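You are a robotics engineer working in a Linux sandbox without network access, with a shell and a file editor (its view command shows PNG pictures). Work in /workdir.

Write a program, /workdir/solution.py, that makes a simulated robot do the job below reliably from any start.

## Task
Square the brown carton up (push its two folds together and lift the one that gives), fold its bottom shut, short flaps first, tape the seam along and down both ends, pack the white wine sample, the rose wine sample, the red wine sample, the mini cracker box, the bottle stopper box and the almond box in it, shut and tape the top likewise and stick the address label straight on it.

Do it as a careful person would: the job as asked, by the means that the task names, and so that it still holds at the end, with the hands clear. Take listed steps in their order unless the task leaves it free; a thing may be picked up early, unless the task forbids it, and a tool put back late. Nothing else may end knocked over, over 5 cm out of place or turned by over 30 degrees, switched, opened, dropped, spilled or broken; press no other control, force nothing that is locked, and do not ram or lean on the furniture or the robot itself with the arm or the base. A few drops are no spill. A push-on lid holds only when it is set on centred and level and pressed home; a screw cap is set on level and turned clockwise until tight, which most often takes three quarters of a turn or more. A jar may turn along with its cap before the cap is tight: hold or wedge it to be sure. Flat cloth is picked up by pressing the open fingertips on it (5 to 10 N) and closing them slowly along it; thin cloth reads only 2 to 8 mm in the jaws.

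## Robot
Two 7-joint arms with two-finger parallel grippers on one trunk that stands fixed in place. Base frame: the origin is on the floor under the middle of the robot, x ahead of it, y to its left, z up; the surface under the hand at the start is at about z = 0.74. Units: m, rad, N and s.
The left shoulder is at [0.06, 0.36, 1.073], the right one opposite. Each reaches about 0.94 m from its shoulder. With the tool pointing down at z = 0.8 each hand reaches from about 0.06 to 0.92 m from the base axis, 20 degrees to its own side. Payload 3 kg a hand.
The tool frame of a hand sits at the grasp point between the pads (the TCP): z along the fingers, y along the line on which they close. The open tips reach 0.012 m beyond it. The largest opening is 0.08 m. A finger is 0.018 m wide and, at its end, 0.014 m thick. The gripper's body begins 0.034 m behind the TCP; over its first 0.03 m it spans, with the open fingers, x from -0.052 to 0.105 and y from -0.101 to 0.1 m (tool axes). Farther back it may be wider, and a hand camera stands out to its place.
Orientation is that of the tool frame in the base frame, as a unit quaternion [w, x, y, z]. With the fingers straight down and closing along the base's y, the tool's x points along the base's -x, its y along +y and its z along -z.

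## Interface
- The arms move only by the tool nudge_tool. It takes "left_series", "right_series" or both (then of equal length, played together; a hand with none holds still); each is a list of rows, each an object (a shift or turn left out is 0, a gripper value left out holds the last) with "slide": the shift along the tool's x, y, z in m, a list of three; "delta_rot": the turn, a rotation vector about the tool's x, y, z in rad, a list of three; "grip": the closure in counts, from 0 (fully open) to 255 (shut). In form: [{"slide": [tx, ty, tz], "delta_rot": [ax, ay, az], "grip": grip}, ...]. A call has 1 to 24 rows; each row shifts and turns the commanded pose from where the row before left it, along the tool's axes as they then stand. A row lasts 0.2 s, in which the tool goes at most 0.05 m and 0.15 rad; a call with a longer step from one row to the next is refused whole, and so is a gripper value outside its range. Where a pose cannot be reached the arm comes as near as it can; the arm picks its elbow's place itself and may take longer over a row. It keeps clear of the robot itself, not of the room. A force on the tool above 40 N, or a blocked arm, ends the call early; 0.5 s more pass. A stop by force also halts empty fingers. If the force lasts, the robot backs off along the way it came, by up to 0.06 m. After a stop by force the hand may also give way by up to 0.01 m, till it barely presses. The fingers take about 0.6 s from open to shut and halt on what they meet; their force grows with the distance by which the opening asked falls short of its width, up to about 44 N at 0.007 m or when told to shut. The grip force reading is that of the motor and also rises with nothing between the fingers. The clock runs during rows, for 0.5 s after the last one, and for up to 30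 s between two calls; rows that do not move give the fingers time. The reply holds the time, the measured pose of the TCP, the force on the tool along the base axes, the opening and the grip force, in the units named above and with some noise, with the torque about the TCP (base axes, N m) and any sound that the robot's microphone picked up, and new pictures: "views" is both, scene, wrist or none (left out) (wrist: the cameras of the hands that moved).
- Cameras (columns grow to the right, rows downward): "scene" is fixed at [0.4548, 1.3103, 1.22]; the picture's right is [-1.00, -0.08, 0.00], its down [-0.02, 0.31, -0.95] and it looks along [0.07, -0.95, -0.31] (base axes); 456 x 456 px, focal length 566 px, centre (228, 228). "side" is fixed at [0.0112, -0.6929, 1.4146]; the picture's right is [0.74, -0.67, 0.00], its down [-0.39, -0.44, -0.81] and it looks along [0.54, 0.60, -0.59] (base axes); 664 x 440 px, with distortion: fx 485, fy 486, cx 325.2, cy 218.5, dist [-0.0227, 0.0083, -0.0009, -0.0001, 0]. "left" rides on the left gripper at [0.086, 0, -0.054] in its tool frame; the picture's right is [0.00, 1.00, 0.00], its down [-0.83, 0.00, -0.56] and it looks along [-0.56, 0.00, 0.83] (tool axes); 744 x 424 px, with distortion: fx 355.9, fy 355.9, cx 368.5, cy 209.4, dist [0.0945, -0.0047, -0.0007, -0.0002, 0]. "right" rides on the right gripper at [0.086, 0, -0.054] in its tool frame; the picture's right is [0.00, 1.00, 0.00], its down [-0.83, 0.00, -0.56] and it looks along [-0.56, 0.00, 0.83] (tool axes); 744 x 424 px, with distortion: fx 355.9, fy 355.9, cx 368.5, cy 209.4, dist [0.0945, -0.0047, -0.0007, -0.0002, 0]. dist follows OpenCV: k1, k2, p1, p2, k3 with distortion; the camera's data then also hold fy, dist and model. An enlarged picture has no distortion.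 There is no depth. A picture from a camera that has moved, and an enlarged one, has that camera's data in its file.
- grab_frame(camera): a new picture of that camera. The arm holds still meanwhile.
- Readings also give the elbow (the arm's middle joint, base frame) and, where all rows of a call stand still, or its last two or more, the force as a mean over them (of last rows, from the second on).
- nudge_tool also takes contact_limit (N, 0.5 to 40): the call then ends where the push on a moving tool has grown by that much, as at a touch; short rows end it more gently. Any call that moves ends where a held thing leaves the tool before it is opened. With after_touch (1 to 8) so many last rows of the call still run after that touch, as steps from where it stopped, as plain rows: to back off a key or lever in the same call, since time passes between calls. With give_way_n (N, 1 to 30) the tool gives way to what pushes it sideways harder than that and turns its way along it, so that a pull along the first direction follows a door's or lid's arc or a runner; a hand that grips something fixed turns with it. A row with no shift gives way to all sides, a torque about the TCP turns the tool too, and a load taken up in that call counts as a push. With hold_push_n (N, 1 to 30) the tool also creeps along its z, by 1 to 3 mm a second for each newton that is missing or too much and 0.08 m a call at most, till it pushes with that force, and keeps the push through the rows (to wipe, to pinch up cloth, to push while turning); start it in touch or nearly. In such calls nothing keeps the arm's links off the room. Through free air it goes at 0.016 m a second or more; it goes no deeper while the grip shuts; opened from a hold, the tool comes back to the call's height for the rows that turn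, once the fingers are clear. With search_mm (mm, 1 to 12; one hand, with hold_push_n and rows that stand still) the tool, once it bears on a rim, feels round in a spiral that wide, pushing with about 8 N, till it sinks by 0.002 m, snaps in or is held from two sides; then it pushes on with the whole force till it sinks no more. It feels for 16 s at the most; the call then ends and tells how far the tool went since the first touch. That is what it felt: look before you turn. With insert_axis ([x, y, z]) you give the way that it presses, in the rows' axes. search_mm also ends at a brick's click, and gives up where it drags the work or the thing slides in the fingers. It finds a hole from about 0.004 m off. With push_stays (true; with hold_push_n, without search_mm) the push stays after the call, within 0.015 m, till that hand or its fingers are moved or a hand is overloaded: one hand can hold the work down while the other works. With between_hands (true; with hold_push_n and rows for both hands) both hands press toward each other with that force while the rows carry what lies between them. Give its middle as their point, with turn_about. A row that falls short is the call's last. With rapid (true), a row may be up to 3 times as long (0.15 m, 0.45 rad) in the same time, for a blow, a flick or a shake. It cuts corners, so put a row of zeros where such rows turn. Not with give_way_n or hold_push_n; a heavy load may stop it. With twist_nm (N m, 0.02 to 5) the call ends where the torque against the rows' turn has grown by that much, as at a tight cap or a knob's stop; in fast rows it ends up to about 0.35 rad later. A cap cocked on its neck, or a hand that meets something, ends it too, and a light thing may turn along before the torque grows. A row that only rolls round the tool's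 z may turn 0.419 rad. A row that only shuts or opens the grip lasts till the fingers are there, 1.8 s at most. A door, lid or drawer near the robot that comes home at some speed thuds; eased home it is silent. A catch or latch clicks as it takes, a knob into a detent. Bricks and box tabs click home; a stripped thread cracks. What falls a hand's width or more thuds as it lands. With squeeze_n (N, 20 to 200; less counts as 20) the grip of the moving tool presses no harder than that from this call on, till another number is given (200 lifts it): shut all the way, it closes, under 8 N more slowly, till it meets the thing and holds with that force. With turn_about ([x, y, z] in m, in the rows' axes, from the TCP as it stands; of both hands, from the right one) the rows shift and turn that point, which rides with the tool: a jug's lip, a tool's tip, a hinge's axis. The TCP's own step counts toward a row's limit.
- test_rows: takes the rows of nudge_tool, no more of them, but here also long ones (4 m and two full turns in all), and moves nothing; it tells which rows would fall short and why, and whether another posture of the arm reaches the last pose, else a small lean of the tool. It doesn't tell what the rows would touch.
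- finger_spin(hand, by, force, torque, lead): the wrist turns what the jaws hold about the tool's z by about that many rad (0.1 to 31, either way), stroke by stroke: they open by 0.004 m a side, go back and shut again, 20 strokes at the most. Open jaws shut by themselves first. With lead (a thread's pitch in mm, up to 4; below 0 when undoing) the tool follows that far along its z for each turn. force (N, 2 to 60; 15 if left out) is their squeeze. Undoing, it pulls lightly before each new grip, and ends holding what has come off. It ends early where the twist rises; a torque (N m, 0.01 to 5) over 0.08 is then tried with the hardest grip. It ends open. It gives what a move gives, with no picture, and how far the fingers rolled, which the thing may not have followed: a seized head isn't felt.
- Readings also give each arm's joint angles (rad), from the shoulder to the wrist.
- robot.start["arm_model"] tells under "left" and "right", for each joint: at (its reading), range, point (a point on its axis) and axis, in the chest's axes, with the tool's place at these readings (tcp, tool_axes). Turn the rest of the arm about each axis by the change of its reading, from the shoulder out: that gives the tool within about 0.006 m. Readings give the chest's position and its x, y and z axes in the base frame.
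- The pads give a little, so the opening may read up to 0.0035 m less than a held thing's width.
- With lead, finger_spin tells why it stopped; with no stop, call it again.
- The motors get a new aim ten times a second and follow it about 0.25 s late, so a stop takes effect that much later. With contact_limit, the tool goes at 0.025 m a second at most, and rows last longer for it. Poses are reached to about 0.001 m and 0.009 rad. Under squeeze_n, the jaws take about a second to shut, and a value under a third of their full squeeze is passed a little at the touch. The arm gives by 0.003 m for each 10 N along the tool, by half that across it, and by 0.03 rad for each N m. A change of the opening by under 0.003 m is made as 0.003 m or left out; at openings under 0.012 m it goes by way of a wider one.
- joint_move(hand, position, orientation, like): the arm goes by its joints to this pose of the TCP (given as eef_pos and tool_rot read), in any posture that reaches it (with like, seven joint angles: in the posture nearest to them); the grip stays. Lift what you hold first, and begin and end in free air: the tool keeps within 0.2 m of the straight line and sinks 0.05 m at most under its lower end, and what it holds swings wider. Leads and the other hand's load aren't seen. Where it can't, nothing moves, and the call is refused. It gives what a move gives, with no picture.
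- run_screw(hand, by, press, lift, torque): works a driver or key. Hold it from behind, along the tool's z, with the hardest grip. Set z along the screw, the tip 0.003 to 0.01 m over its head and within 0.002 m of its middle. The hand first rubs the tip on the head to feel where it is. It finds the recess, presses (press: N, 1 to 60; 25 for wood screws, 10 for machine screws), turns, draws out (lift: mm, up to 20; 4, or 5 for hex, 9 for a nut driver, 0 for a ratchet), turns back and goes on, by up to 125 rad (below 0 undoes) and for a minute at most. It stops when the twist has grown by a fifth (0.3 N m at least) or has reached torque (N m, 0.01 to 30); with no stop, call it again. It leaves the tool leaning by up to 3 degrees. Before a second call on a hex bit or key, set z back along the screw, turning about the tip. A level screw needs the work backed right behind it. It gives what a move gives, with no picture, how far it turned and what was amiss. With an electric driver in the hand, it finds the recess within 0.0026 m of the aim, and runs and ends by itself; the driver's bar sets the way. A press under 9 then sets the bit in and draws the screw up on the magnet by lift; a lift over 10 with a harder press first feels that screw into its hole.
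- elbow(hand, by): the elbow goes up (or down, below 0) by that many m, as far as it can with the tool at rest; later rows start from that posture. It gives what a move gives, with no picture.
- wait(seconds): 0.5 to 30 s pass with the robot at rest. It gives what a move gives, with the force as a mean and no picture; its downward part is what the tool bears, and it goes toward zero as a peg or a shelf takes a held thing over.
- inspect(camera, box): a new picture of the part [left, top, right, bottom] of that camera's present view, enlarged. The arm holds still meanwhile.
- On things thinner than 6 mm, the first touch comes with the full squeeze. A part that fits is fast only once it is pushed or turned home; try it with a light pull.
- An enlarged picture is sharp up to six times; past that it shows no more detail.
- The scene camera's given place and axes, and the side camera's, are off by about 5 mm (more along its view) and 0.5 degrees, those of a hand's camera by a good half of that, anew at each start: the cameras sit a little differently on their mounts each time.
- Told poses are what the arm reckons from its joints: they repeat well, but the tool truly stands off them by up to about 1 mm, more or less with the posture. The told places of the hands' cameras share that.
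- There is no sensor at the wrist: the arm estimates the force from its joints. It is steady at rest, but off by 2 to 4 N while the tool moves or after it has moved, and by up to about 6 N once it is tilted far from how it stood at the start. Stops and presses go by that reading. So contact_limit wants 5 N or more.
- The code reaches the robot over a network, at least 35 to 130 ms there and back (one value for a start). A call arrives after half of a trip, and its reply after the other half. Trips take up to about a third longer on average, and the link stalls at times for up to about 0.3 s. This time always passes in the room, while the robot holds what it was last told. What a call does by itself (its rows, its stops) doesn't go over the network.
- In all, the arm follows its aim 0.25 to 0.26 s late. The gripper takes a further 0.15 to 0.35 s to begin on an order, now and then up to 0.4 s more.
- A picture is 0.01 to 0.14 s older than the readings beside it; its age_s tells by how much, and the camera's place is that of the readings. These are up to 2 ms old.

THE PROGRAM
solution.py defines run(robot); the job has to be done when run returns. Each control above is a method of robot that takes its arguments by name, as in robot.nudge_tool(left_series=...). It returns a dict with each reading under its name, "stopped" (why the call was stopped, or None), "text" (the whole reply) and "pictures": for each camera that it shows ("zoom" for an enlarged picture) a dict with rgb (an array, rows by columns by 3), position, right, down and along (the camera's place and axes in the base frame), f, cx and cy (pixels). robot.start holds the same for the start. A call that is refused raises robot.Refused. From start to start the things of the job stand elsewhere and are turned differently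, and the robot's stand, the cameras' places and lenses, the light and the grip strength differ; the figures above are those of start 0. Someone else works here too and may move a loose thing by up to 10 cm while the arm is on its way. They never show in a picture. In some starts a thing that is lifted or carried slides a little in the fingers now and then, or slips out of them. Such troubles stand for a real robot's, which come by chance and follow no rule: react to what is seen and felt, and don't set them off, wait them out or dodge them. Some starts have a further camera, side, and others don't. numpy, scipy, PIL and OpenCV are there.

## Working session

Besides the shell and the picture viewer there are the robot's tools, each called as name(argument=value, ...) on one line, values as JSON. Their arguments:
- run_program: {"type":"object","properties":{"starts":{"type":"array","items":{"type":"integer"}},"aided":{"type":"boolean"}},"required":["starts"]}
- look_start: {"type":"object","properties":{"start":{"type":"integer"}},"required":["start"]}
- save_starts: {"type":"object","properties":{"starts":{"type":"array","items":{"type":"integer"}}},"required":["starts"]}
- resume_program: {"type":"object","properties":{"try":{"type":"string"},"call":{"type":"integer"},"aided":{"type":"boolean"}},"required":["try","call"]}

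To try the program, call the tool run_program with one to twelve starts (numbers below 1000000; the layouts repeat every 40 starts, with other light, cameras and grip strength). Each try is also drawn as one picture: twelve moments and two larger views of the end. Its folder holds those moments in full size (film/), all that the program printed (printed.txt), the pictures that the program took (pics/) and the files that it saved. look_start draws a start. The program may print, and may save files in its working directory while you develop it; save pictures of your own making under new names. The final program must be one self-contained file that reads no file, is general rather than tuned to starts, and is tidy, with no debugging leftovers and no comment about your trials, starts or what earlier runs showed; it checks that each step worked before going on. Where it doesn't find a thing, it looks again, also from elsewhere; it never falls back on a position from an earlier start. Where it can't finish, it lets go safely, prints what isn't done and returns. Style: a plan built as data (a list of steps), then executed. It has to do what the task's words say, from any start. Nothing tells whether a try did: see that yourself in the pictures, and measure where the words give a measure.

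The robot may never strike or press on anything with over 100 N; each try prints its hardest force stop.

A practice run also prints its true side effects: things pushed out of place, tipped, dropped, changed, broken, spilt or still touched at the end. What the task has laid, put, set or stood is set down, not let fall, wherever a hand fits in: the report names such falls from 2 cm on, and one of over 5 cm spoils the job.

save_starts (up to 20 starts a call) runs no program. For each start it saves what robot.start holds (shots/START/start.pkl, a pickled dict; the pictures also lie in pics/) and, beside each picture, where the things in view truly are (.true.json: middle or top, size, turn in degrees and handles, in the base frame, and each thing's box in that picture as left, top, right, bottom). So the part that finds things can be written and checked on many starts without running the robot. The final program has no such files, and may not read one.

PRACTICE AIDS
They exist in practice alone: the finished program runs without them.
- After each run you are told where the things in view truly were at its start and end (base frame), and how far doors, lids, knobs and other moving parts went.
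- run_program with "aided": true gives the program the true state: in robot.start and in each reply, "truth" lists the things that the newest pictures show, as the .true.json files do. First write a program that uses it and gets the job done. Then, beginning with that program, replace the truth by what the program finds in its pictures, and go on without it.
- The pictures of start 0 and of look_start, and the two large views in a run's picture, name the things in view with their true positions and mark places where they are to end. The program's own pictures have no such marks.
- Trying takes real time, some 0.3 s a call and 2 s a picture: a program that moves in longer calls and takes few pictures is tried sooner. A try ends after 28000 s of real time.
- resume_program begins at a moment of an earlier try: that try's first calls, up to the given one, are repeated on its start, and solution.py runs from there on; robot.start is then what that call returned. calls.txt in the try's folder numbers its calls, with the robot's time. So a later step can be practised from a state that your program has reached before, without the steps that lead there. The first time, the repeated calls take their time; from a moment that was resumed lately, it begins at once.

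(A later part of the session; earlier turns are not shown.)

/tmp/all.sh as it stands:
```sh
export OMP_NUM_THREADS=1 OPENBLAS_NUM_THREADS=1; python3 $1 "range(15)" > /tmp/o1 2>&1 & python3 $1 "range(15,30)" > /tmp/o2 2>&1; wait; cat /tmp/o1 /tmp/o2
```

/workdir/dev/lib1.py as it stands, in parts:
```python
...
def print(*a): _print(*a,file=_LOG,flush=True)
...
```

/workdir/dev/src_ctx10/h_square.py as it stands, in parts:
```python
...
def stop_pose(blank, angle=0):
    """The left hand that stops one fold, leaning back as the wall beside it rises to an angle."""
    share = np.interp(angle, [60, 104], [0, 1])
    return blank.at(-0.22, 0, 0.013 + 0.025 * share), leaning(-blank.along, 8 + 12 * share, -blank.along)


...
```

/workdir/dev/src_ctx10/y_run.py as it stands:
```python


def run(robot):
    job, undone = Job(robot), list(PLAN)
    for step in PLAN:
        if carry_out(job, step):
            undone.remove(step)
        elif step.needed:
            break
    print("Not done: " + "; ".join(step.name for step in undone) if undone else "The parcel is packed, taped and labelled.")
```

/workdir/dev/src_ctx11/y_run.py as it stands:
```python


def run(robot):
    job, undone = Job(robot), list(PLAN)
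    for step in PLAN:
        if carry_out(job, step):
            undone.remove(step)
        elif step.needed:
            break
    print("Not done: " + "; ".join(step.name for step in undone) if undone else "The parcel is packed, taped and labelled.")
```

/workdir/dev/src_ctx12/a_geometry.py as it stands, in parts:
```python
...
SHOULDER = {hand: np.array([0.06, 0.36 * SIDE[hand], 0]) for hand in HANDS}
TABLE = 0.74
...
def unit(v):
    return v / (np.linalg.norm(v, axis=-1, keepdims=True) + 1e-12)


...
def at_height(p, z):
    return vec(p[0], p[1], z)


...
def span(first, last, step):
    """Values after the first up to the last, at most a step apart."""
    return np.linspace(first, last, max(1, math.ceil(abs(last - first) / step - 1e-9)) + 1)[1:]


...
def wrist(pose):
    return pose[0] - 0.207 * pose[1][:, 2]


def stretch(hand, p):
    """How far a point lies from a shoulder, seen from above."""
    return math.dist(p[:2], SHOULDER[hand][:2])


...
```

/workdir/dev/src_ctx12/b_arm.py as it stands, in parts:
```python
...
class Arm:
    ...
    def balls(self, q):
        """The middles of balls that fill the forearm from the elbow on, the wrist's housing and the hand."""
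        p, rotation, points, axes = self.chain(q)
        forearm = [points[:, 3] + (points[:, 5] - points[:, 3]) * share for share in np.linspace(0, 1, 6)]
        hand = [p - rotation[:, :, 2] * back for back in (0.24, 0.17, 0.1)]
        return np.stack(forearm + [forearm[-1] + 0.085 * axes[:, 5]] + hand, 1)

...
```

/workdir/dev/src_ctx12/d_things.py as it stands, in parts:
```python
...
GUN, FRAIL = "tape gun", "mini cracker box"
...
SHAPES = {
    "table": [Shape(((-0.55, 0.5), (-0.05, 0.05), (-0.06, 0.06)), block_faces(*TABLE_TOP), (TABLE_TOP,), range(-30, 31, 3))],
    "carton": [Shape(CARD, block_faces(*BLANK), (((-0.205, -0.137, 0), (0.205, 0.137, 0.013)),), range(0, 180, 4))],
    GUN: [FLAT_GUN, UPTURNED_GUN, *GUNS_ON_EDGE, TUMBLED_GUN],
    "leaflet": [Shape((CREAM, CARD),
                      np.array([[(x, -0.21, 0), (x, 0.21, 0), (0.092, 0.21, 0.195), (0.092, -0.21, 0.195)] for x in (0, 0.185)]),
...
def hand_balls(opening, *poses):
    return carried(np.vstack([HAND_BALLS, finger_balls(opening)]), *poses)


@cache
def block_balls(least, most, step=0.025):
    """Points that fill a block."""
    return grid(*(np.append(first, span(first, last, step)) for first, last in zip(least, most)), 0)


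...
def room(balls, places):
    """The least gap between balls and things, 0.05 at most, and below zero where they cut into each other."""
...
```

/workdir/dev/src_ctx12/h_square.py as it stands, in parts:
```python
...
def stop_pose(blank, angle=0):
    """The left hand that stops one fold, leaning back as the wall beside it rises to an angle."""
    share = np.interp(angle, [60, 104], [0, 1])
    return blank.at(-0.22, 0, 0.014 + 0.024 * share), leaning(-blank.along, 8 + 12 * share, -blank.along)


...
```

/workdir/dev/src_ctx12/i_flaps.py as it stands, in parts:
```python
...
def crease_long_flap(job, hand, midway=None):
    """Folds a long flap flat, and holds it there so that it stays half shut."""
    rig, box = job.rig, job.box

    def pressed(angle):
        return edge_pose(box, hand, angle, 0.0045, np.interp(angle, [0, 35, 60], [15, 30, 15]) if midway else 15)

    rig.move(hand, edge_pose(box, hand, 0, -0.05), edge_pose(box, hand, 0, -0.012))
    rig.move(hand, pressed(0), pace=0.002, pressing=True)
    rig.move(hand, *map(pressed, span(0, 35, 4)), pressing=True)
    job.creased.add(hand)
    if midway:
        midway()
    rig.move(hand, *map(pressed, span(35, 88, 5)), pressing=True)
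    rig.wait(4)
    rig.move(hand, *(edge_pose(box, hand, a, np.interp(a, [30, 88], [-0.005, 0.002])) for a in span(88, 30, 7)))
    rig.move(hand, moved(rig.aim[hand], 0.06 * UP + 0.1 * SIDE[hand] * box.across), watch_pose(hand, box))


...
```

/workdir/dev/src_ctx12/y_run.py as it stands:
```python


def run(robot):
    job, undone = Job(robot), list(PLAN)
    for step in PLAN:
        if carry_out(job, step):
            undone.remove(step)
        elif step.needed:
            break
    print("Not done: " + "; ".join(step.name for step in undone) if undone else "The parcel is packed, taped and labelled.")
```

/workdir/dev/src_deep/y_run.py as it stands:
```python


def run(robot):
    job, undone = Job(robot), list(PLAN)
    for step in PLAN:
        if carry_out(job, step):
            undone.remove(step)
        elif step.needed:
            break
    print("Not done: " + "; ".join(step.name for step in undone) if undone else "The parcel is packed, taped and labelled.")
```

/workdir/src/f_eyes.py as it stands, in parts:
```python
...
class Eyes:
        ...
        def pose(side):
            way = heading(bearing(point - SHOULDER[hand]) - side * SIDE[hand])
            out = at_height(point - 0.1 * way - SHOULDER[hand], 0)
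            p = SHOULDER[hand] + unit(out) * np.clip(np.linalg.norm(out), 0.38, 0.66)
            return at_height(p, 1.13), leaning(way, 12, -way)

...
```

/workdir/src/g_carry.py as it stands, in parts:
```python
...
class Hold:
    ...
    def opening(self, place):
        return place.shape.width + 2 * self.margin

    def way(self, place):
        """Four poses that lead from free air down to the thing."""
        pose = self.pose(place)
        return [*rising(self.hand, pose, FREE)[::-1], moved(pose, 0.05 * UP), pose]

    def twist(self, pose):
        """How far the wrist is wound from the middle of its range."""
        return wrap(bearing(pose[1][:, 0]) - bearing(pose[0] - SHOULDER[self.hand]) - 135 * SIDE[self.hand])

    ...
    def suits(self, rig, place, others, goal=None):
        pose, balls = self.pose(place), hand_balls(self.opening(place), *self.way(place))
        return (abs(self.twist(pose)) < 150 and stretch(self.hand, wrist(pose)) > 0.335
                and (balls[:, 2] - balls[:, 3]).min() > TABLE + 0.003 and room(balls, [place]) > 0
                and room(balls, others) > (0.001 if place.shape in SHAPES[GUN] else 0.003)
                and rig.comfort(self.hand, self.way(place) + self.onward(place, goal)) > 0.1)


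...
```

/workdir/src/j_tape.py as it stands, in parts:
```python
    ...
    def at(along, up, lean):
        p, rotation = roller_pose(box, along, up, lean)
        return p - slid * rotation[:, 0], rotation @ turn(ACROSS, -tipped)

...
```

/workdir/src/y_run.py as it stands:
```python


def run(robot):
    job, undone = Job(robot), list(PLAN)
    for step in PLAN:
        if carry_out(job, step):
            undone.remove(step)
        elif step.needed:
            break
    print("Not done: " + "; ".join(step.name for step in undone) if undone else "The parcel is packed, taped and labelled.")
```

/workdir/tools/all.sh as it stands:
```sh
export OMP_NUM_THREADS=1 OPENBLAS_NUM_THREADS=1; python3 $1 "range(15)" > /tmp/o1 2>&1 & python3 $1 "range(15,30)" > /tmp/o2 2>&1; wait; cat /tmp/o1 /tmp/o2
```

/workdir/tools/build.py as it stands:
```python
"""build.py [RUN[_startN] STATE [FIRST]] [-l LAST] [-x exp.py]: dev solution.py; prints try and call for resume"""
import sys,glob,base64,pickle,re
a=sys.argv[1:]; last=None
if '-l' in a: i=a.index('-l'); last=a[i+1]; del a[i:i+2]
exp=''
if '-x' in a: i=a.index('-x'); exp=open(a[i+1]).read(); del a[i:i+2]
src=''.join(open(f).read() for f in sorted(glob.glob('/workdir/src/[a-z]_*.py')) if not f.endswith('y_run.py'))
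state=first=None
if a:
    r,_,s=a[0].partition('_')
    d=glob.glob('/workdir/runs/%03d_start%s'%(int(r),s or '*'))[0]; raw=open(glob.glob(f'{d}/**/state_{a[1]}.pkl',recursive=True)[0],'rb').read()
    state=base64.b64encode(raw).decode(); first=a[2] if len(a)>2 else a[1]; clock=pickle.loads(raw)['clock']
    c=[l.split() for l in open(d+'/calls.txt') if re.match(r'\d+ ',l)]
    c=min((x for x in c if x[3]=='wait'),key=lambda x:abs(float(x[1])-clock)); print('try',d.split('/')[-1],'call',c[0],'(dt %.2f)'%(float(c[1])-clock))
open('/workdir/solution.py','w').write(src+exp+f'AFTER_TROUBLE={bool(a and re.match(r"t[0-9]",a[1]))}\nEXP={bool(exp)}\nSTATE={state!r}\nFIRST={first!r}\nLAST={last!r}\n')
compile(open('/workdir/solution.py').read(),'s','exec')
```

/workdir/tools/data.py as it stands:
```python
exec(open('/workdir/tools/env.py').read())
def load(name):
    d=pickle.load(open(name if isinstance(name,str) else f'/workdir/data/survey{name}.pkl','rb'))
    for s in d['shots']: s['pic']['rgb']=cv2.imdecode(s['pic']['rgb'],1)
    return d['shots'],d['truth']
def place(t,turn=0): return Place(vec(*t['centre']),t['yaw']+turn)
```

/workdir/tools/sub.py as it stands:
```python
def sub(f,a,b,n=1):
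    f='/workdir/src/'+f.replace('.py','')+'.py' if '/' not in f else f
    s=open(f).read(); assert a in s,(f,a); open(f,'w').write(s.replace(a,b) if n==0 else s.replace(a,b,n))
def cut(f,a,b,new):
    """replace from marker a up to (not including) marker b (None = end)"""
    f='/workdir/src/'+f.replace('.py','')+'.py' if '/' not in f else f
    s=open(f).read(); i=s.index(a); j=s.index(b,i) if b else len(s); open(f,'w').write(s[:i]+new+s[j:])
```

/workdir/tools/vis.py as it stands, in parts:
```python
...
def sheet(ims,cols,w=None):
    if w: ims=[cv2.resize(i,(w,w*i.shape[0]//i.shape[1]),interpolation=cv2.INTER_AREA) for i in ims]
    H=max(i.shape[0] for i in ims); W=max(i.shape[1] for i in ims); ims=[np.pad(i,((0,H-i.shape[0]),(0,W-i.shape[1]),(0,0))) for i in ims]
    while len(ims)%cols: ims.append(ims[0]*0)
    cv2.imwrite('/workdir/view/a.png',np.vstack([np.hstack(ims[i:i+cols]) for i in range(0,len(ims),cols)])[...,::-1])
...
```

View /workdir/view/a.png

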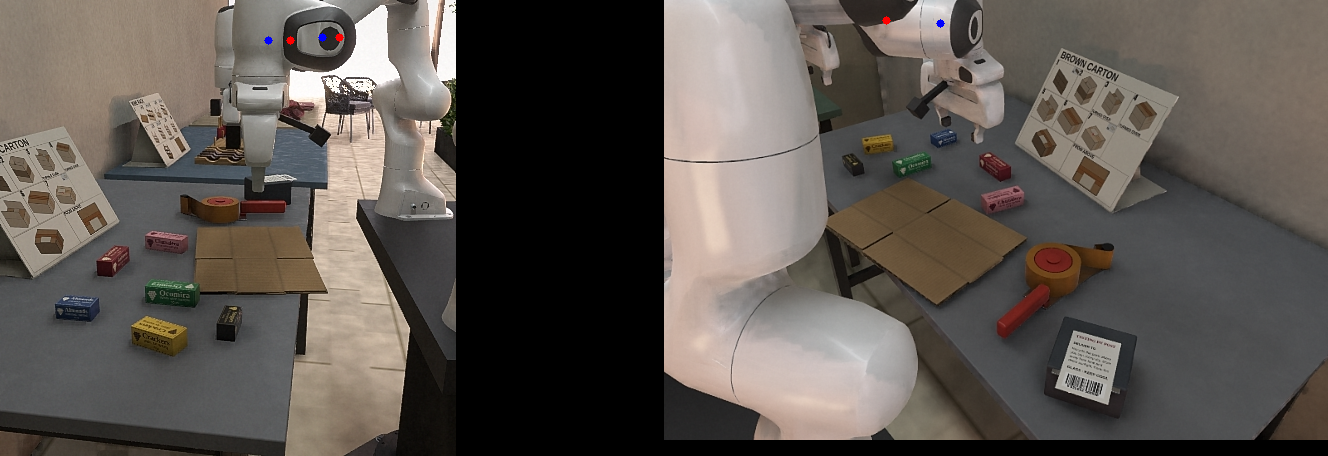

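```bash
cd /workdir && cat > /tmp/e.py <<'E'
exec(open('tools/sub.py').read())
sub('h_square','blank.at(-0.22, 0, 0.014 + 0.024 * share)','blank.at(-0.22, 0, 0.013 + 0.025 * share)')
sub('g_carry','''        pose, balls = self.pose(place), hand_balls(self.opening(place), *self.way(place))
        return (abs(self.twist(pose)) < 150 and stretch(self.hand, wrist(pose)) > 0.335
                and (balls[:, 2] - balls[:, 3]).min() > TABLE + 0.003 and room(balls, [place]) > 0
                and room(balls, others) > (0.001 if place.shape in SHAPES[GUN] else 0.003)
''','''        pose, balls = self.pose(place), hand_balls(self.opening(place), *self.way(place))
        return (abs(self.twist(pose)) < 150 and stretch(self.hand, wrist(pose)) > 0.335
                and (balls[:, 2] - balls[:, 3]).min() > TABLE + 0.003 and room(balls, [place]) > 0 and room(balls, others) > 0.001
                and (place.shape in SHAPES[GUN] or room(np.vstack([balls, wrist_ball(self.hand, pose)]), others) > 0.003)
''')
sub('d_things','''@cache
def block_balls''','''def wrist_ball(hand, pose):
    return np.append(wrist(pose) + 0.088 * unit(at_height(SHOULDER[hand] - wrist(pose), 0)), 0.085)


@cache
def block_balls''')
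sub('i_flaps','span(35, 88, 5)','span(35, 86, 5)')
sub('i_flaps','np.interp(a, [30, 88], [-0.005, 0.002])) for a in span(88, 30, 7)','np.interp(a, [30, 86], [-0.005, 0.002])) for a in span(86, 30, 7)')
E
python3 /tmp/e.py; time sh tools/all.sh tools/p3.py
```

```text
0 13s 0.53 0.18 0 0.60 0.08 -70 whi^8 ros^8 red^8 bot^8 d1 | G^25^25 | G^25^25 lab 0 c0.45
1 32s 0.53 0.18 0 0.58 -0.02 -100 whi^7 ros^7 red^7 min^7 alm^8 d1 | G^25^25 | G^25^25 lab 0 c0.45
2 15s 0.55 0.16 -5 0.56 0.04 -100 whi^9 ros^9 bot/-30/0^8 alm/0/-15^7 d1 | G^25^25 | G^25^25 lab 0 c0.45
3 11s 0.53 0.20 0 0.56 0.10 -80 alm^8 tapR^9 d1 | G^25^25m | G^25^25 lab 0 c0.45
4 15s 0.55 0.16 0 0.58 0.00 -80 whi^9 red^7 bot^7 alm^7 d1 | G^25^25 | G^25^25 lab 20 c0.35
5 14s 0.57 0.16 0 0.58 0.10 -80 red/-15/-15^8 min^8 bot^8 d1 | G^25^25 | G^25^25 lab 0 c0.45
6 24s 0.55 0.16 0 0.56 0.04 -90 whi^9 ros/15/0^8 red^8 min^8 alm^7 d1 | G^25^25 | G^25^25 lab 0 c0.45
7 21s 0.55 0.16 0 0.58 -0.06 -100 whi^8 ros/15/-15^8 red^8 bot^7 d1 | G^25^25 | G^25^25 lab 0 c0.45
8 12s 0.53 0.16 0 0.50 0.12 -80 whi/0/15^9 ros/15/0^8 min^8 bot^8 d1 | G^25^25 | G^25^25 lab 0 c0.45
9 13s 0.53 0.18 0 0.50 0.14 -80 whi^9 ros/-15/15^9 min^7 d2 | G^25^25 | G^25^25 lab 0 c0.26
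10 15s 0.55 0.16 0 0.62 0.10 -70 ros^8 red^8 d1 | G^25^25 | G^25^25 lab 0 c0.45
11 16s 0.53 0.16 0 0.58 0.02 -100 whi^8 ros^7 red^8 bot^8 d1 | G^25^25 | G^25^25 lab 0 c0.45
12 28s 0.53 0.16 0 0.58 -0.02 -90 whi^7 ros^8 min^8 bot^7 alm^8 d3 | G^25^25 | G^25^25 lab 20 c0.30
13 21s 0.57 0.14 0 0.58 0.02 -90 ros^8 bot/0/-15^8 alm^8 d1 | G^25^25 | G^25^25 lab 0 c0.45
14 6s 0.57 0.18 -5 0.58 0.06 -80 tapR^14 d2 | G^25^25m | G^25^25m lab 0 c0.45
15 13s 0.57 0.16 0 0.58 0.10 -80 whi^8 ros^7 min^8 d1 | G^25^25 | G^25^25 lab 20 c0.45
16 22s 0.53 0.18 0 0.58 0.04 -70 whi^8 red^8 min/0/15^8 bot^7 d1 | G^25^25 | G^25^25 lab 0 c0.45
17 11s 0.55 0.16 0 0.58 0.06 -90 whi^8 red^8 min^8 d1 | G^25^25 | G^25^25 lab 0 c0.45
18 15s 0.57 0.14 0 0.58 -0.02 -90 whi^7 ros^8 red^8 alm^8 d1 | G^25^25 | G^25^25 lab 0 c0.45
19 14s 0.53 0.18 0 0.58 0.10 -70 whi^8 ros^8 bot^8 alm^7 d1 | G^25^25 | G^25^25 lab 0 c0.45
20 20s 0.59 0.12 -5 0.58 -0.06 -90 ros^8 red/-15/0^7 min^8 bot^8 alm^8 d1 | G^25^25 | G^25^25 lab 0 c0.45
21 12s 0.61 0.16 -10 0.62 0.02 -90 whi^8 ros^8 red^9 tapR^9 d1 | G^25^25m | G^25^25 lab 0 c0.45
22 11s 0.53 0.18 0 0.50 0.14 -80 whi^9 ros^8 alm^8 d1 | G^25^25 | G^25^25 lab 0 c0.45
23 17s 0.53 0.16 0 0.50 0.06 -90 whi^8 red^8 d1 | G^25^25 | G^25^25 lab 0 c0.45
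24 7s 0.51 0.22 5 0.58 0.12 -70 red^8 tapR^9 d1 | G^25^25m | G^25^25 lab 0 c0.45
25 21s 0.59 0.12 -5 0.60 0.00 -90 whi^7 ros^8 redR^7 red^8 min^8 bot^7 alm^8 d1 | G^25^25 | G^25^25 lab 0 c0.45
26 8s 0.57 0.16 0 0.60 0.04 -80 red/0/-15^8 bot^8 d1 | G^25^25 | G^25^25 lab 35 c0.33
27 26s 0.59 0.12 -10 0.58 0.02 -100 ros^8 red/-45/-27^8 min^8 alm^8 d1 | G^25^25 | G^25^25 lab 0 c0.45
28 23s 0.53 0.18 0 0.60 0.00 -100 ros^9 red^8 min^7 bot^7 d2 | G^25^25 | G^25^25 lab 0 c0.45
29 9s 0.55 0.20 0 0.60 0.02 -80 whi^8 tapR^14 d2 | G^25^25m | G^25^25 lab 0 c0.45
real	4m17.725s
user	8m0.070s
sys	0m0.174s
```

```bash
cd /workdir && cat src/l_label.py; cat tools/sh.py; ls runs/090_start8/pics | tail -8; ls runs/090_start8/film
```

```text
# ---------------------------------------------------------------- the label
# The right hand pinches the label's overhanging end at its right corner.

PINCH = vec(-0.046, -0.026, 0.075)
LAYING = [(0.057, 0.16, 80), (0.045, 0.108, 80), (0.04, 0.097, 78), (0.012, 0.08, 70), (-0.016, 0.05, 65), (-0.031, 0.025, 60)]


def pinch_rotation(place, skew, pitch, hang):
    """The hand on a label that lies like a place; with hang, the label's far end points that much down."""
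    way = heading(place.yaw + 90 - skew)
    return turn(place.across, hang) @ aimed(way * cos(pitch) - UP * sin(pitch), np.cross(UP, way))


def peeling_way(label, skew):
    """The way to the label's corner (three poses), and on till it is peeled off upward and hangs."""
    corner = PINCH - 0.00015 * abs(skew) * AHEAD

    def peeled(length, hang, pitch):
        return label.at(*corner + length * vec(1 - cos(hang), 0, sin(hang))), pinch_rotation(label, skew, pitch, hang)

    pinch = peeled(0, 0, 25)
    aside = moved(pinch, -0.045 * heading(label.yaw + 90 - skew))
    top = Place(peeled(0.1, 90, 0)[0] + 0.1 * UP - np.clip(label.middle[0] - 0.55, 0, 0.05) * AHEAD, label.yaw / 2)
    return [moved(aside, 0.15 * UP), aside, pinch, peeled(0.015, 25, 20), peeled(0.034, 40, 5),
            peeled(0.06, 55, 0), peeled(0.115, 65, 0), (top.middle, pinch_rotation(top, skew, 0, 90))]


def peeling_skew(rig, label):
    return max((0, 20, -15, 35), key=lambda skew: min(rig.comfort(RIGHT, peeling_way(label, skew)), 0.2))


def laying_way(box, skew):
    """The way that sets the hanging label's far end on the right long flap and rolls it down toward the robot."""
    return [(box.at(along, PINCH[1] - FLAP / 2, up + 0.002), pinch_rotation(box, skew, 0, hang)) for along, up, hang in LAYING]


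def laying_stage(box):
    way = laying_way(box, 0)
    return Stage([(RIGHT, 0.02, [way[0], way[-1], moved(way[-1], -0.03 * box.across)])])


def label_work(job):
    label = job.eyes.places["label"]
    return Stage([(RIGHT, 0.03, peeling_way(label, peeling_skew(job.rig, label))), *laying_stage(job.box).ways])


def peel_label(job):
    rig, eyes = job.rig, job.eyes
    rig.grip({RIGHT: 0.027})
    rig.swing(RIGHT, (eyes.places["label"].at(up=0.28) - 0.06 * AHEAD, aimed(-UP, -AHEAD)))
    label = eyes.locate("label", eyes.view(RIGHT))
    skew = peeling_skew(rig, label)
    above, aside, pinch, *peeling, hanging = way = peeling_way(label, skew)
    rig.swing(RIGHT, *way, *laying_way(job.box, skew)[::5])
    rig.move(RIGHT, aside)
    rig.move(RIGHT, pinch, pace=0.01)
    rig.grip({RIGHT: 0.012})
    rig.move(RIGHT, *peeling[:2], pace=0.004)
    rig.grip({RIGHT: 0}, squeeze=200)
    rig.move(RIGHT, *peeling[2:], pace=0.006)
    job.pinch = skew
    rig.move(RIGHT, hanging, gently=True, pace=0.02)


def lay_label(job):
    rig, box = job.rig, job.box
    way = laying_way(box, job.pinch)
    rig.move(RIGHT, *way[:2], gently=True, pace=0.02)
    rig.move(RIGHT, *way[2:], pace=0.004)
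    rig.grip({RIGHT: 0.02})
    job.pinch = None
    rig.shift(RIGHT, -0.03 * box.across, pace=0.004)
    rig.shift(RIGHT, -0.04 * box.across + 0.2 * UP)


def stick_label(job):
    job.eyes.box(HANDS, SHUT)
    if job.eyes.stuck_label():
        return
    if job.pinch is None:
        peel_label(job)
    lay_label(job)
    if not job.eyes.stuck_label():
        raise Trouble("the label is not on the box")


def press_label(job):
    """Dabs the whole label down with the fingertips."""
    rig, box = job.rig, job.box

    def seen():
        label = job.eyes.stuck_label()
        if not label:
            raise Trouble("the label is not on the box")
        return Place(at_height(label.middle, UPRIGHT), box.yaw + wrap(label.yaw - box.yaw, 180))

    def dab(along, up):
        return laid.at(along, 0, TIP + up), aimed(-UP, -laid.along)

    laid = seen()
    rig.swing(RIGHT, dab(0.046, 0.18), dab(0.046, 0), dab(-0.046, 0))
    for opening in (0.008, 0.042):
        rig.grip({RIGHT: opening})
        rig.move(RIGHT, dab(0.046, 0.03))
        rig.move(RIGHT, *(dab(along, up) for along in np.linspace(0.046, -0.046, 5)
                          for up in (0.016, 0.008, 0.004, 0.002, 0, 0, 0.016)), pressing=True)
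    rig.rise(RIGHT, FREE)
    skew = seen().yaw - box.yaw
    log('    label skew %.1f' % skew); label_report(box)  # dev
    if abs(skew) > 10:
        raise Trouble(f"the label is {abs(skew):.0f} degrees askew")
exec(open('/workdir/tools/vis.py').read())
import sys,glob
fs=sorted(glob.glob(f'/workdir/runs/{sys.argv[1]}*/pics/*zoom*.png')); fs=eval('fs['+(sys.argv[2] if len(sys.argv)>2 else ':')+']')
sheet([cv2.imread(f)[...,::-1] for f in fs],min(4,len(fs)),int(sys.argv[3]) if len(sys.argv)>3 else 270)
653_left.json
653_left.png
654_right.json
654_right.png
666_left.json
666_left.png
667_right.json
667_right.png
00_0s.png
01_44s.png
02_88s.png
03_126s.png
04_184s.png
05_293s.png
06_404s.png
07_616s.png
08_722s.png
09_844s.png
10_1046s.png
11_1215s.png
```

```bash
cd /workdir && cat > /tmp/w.py <<'E'
exec(open('/workdir/tools/vis.py').read())
import glob
a=cv2.imread('runs/090_start8/pics/666_left.png')[...,::-1]; b=cv2.imread('runs/090_start8/pics/667_right.png')[...,::-1]
z=[cv2.imread(f)[...,::-1] for f in sorted(glob.glob('runs/090_start17/pics/*zoom*.png'))+sorted(glob.glob('runs/090_start8/pics/*zoom*.png'))]
f=cv2.imread('runs/090_start8/film/11_1215s.png')[...,::-1]; print(f.shape)
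sheet([a[:,160:584],b[:,160:584]]+z,3,330)
E
python3 /tmp/w.py
```

```text
(400, 640, 3)
```

View /workdir/view/a.png

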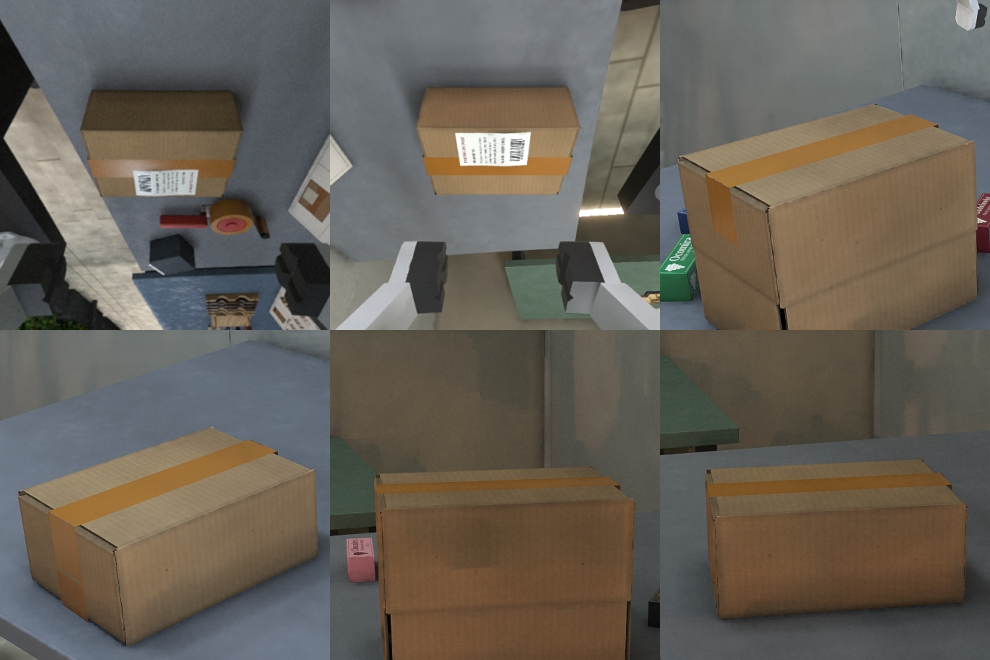

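```bash
cd /workdir; python3 tools/build.py; rm -rf dev/src_ctx13; cp -r src dev/src_ctx13
```

```text
(no output)
```

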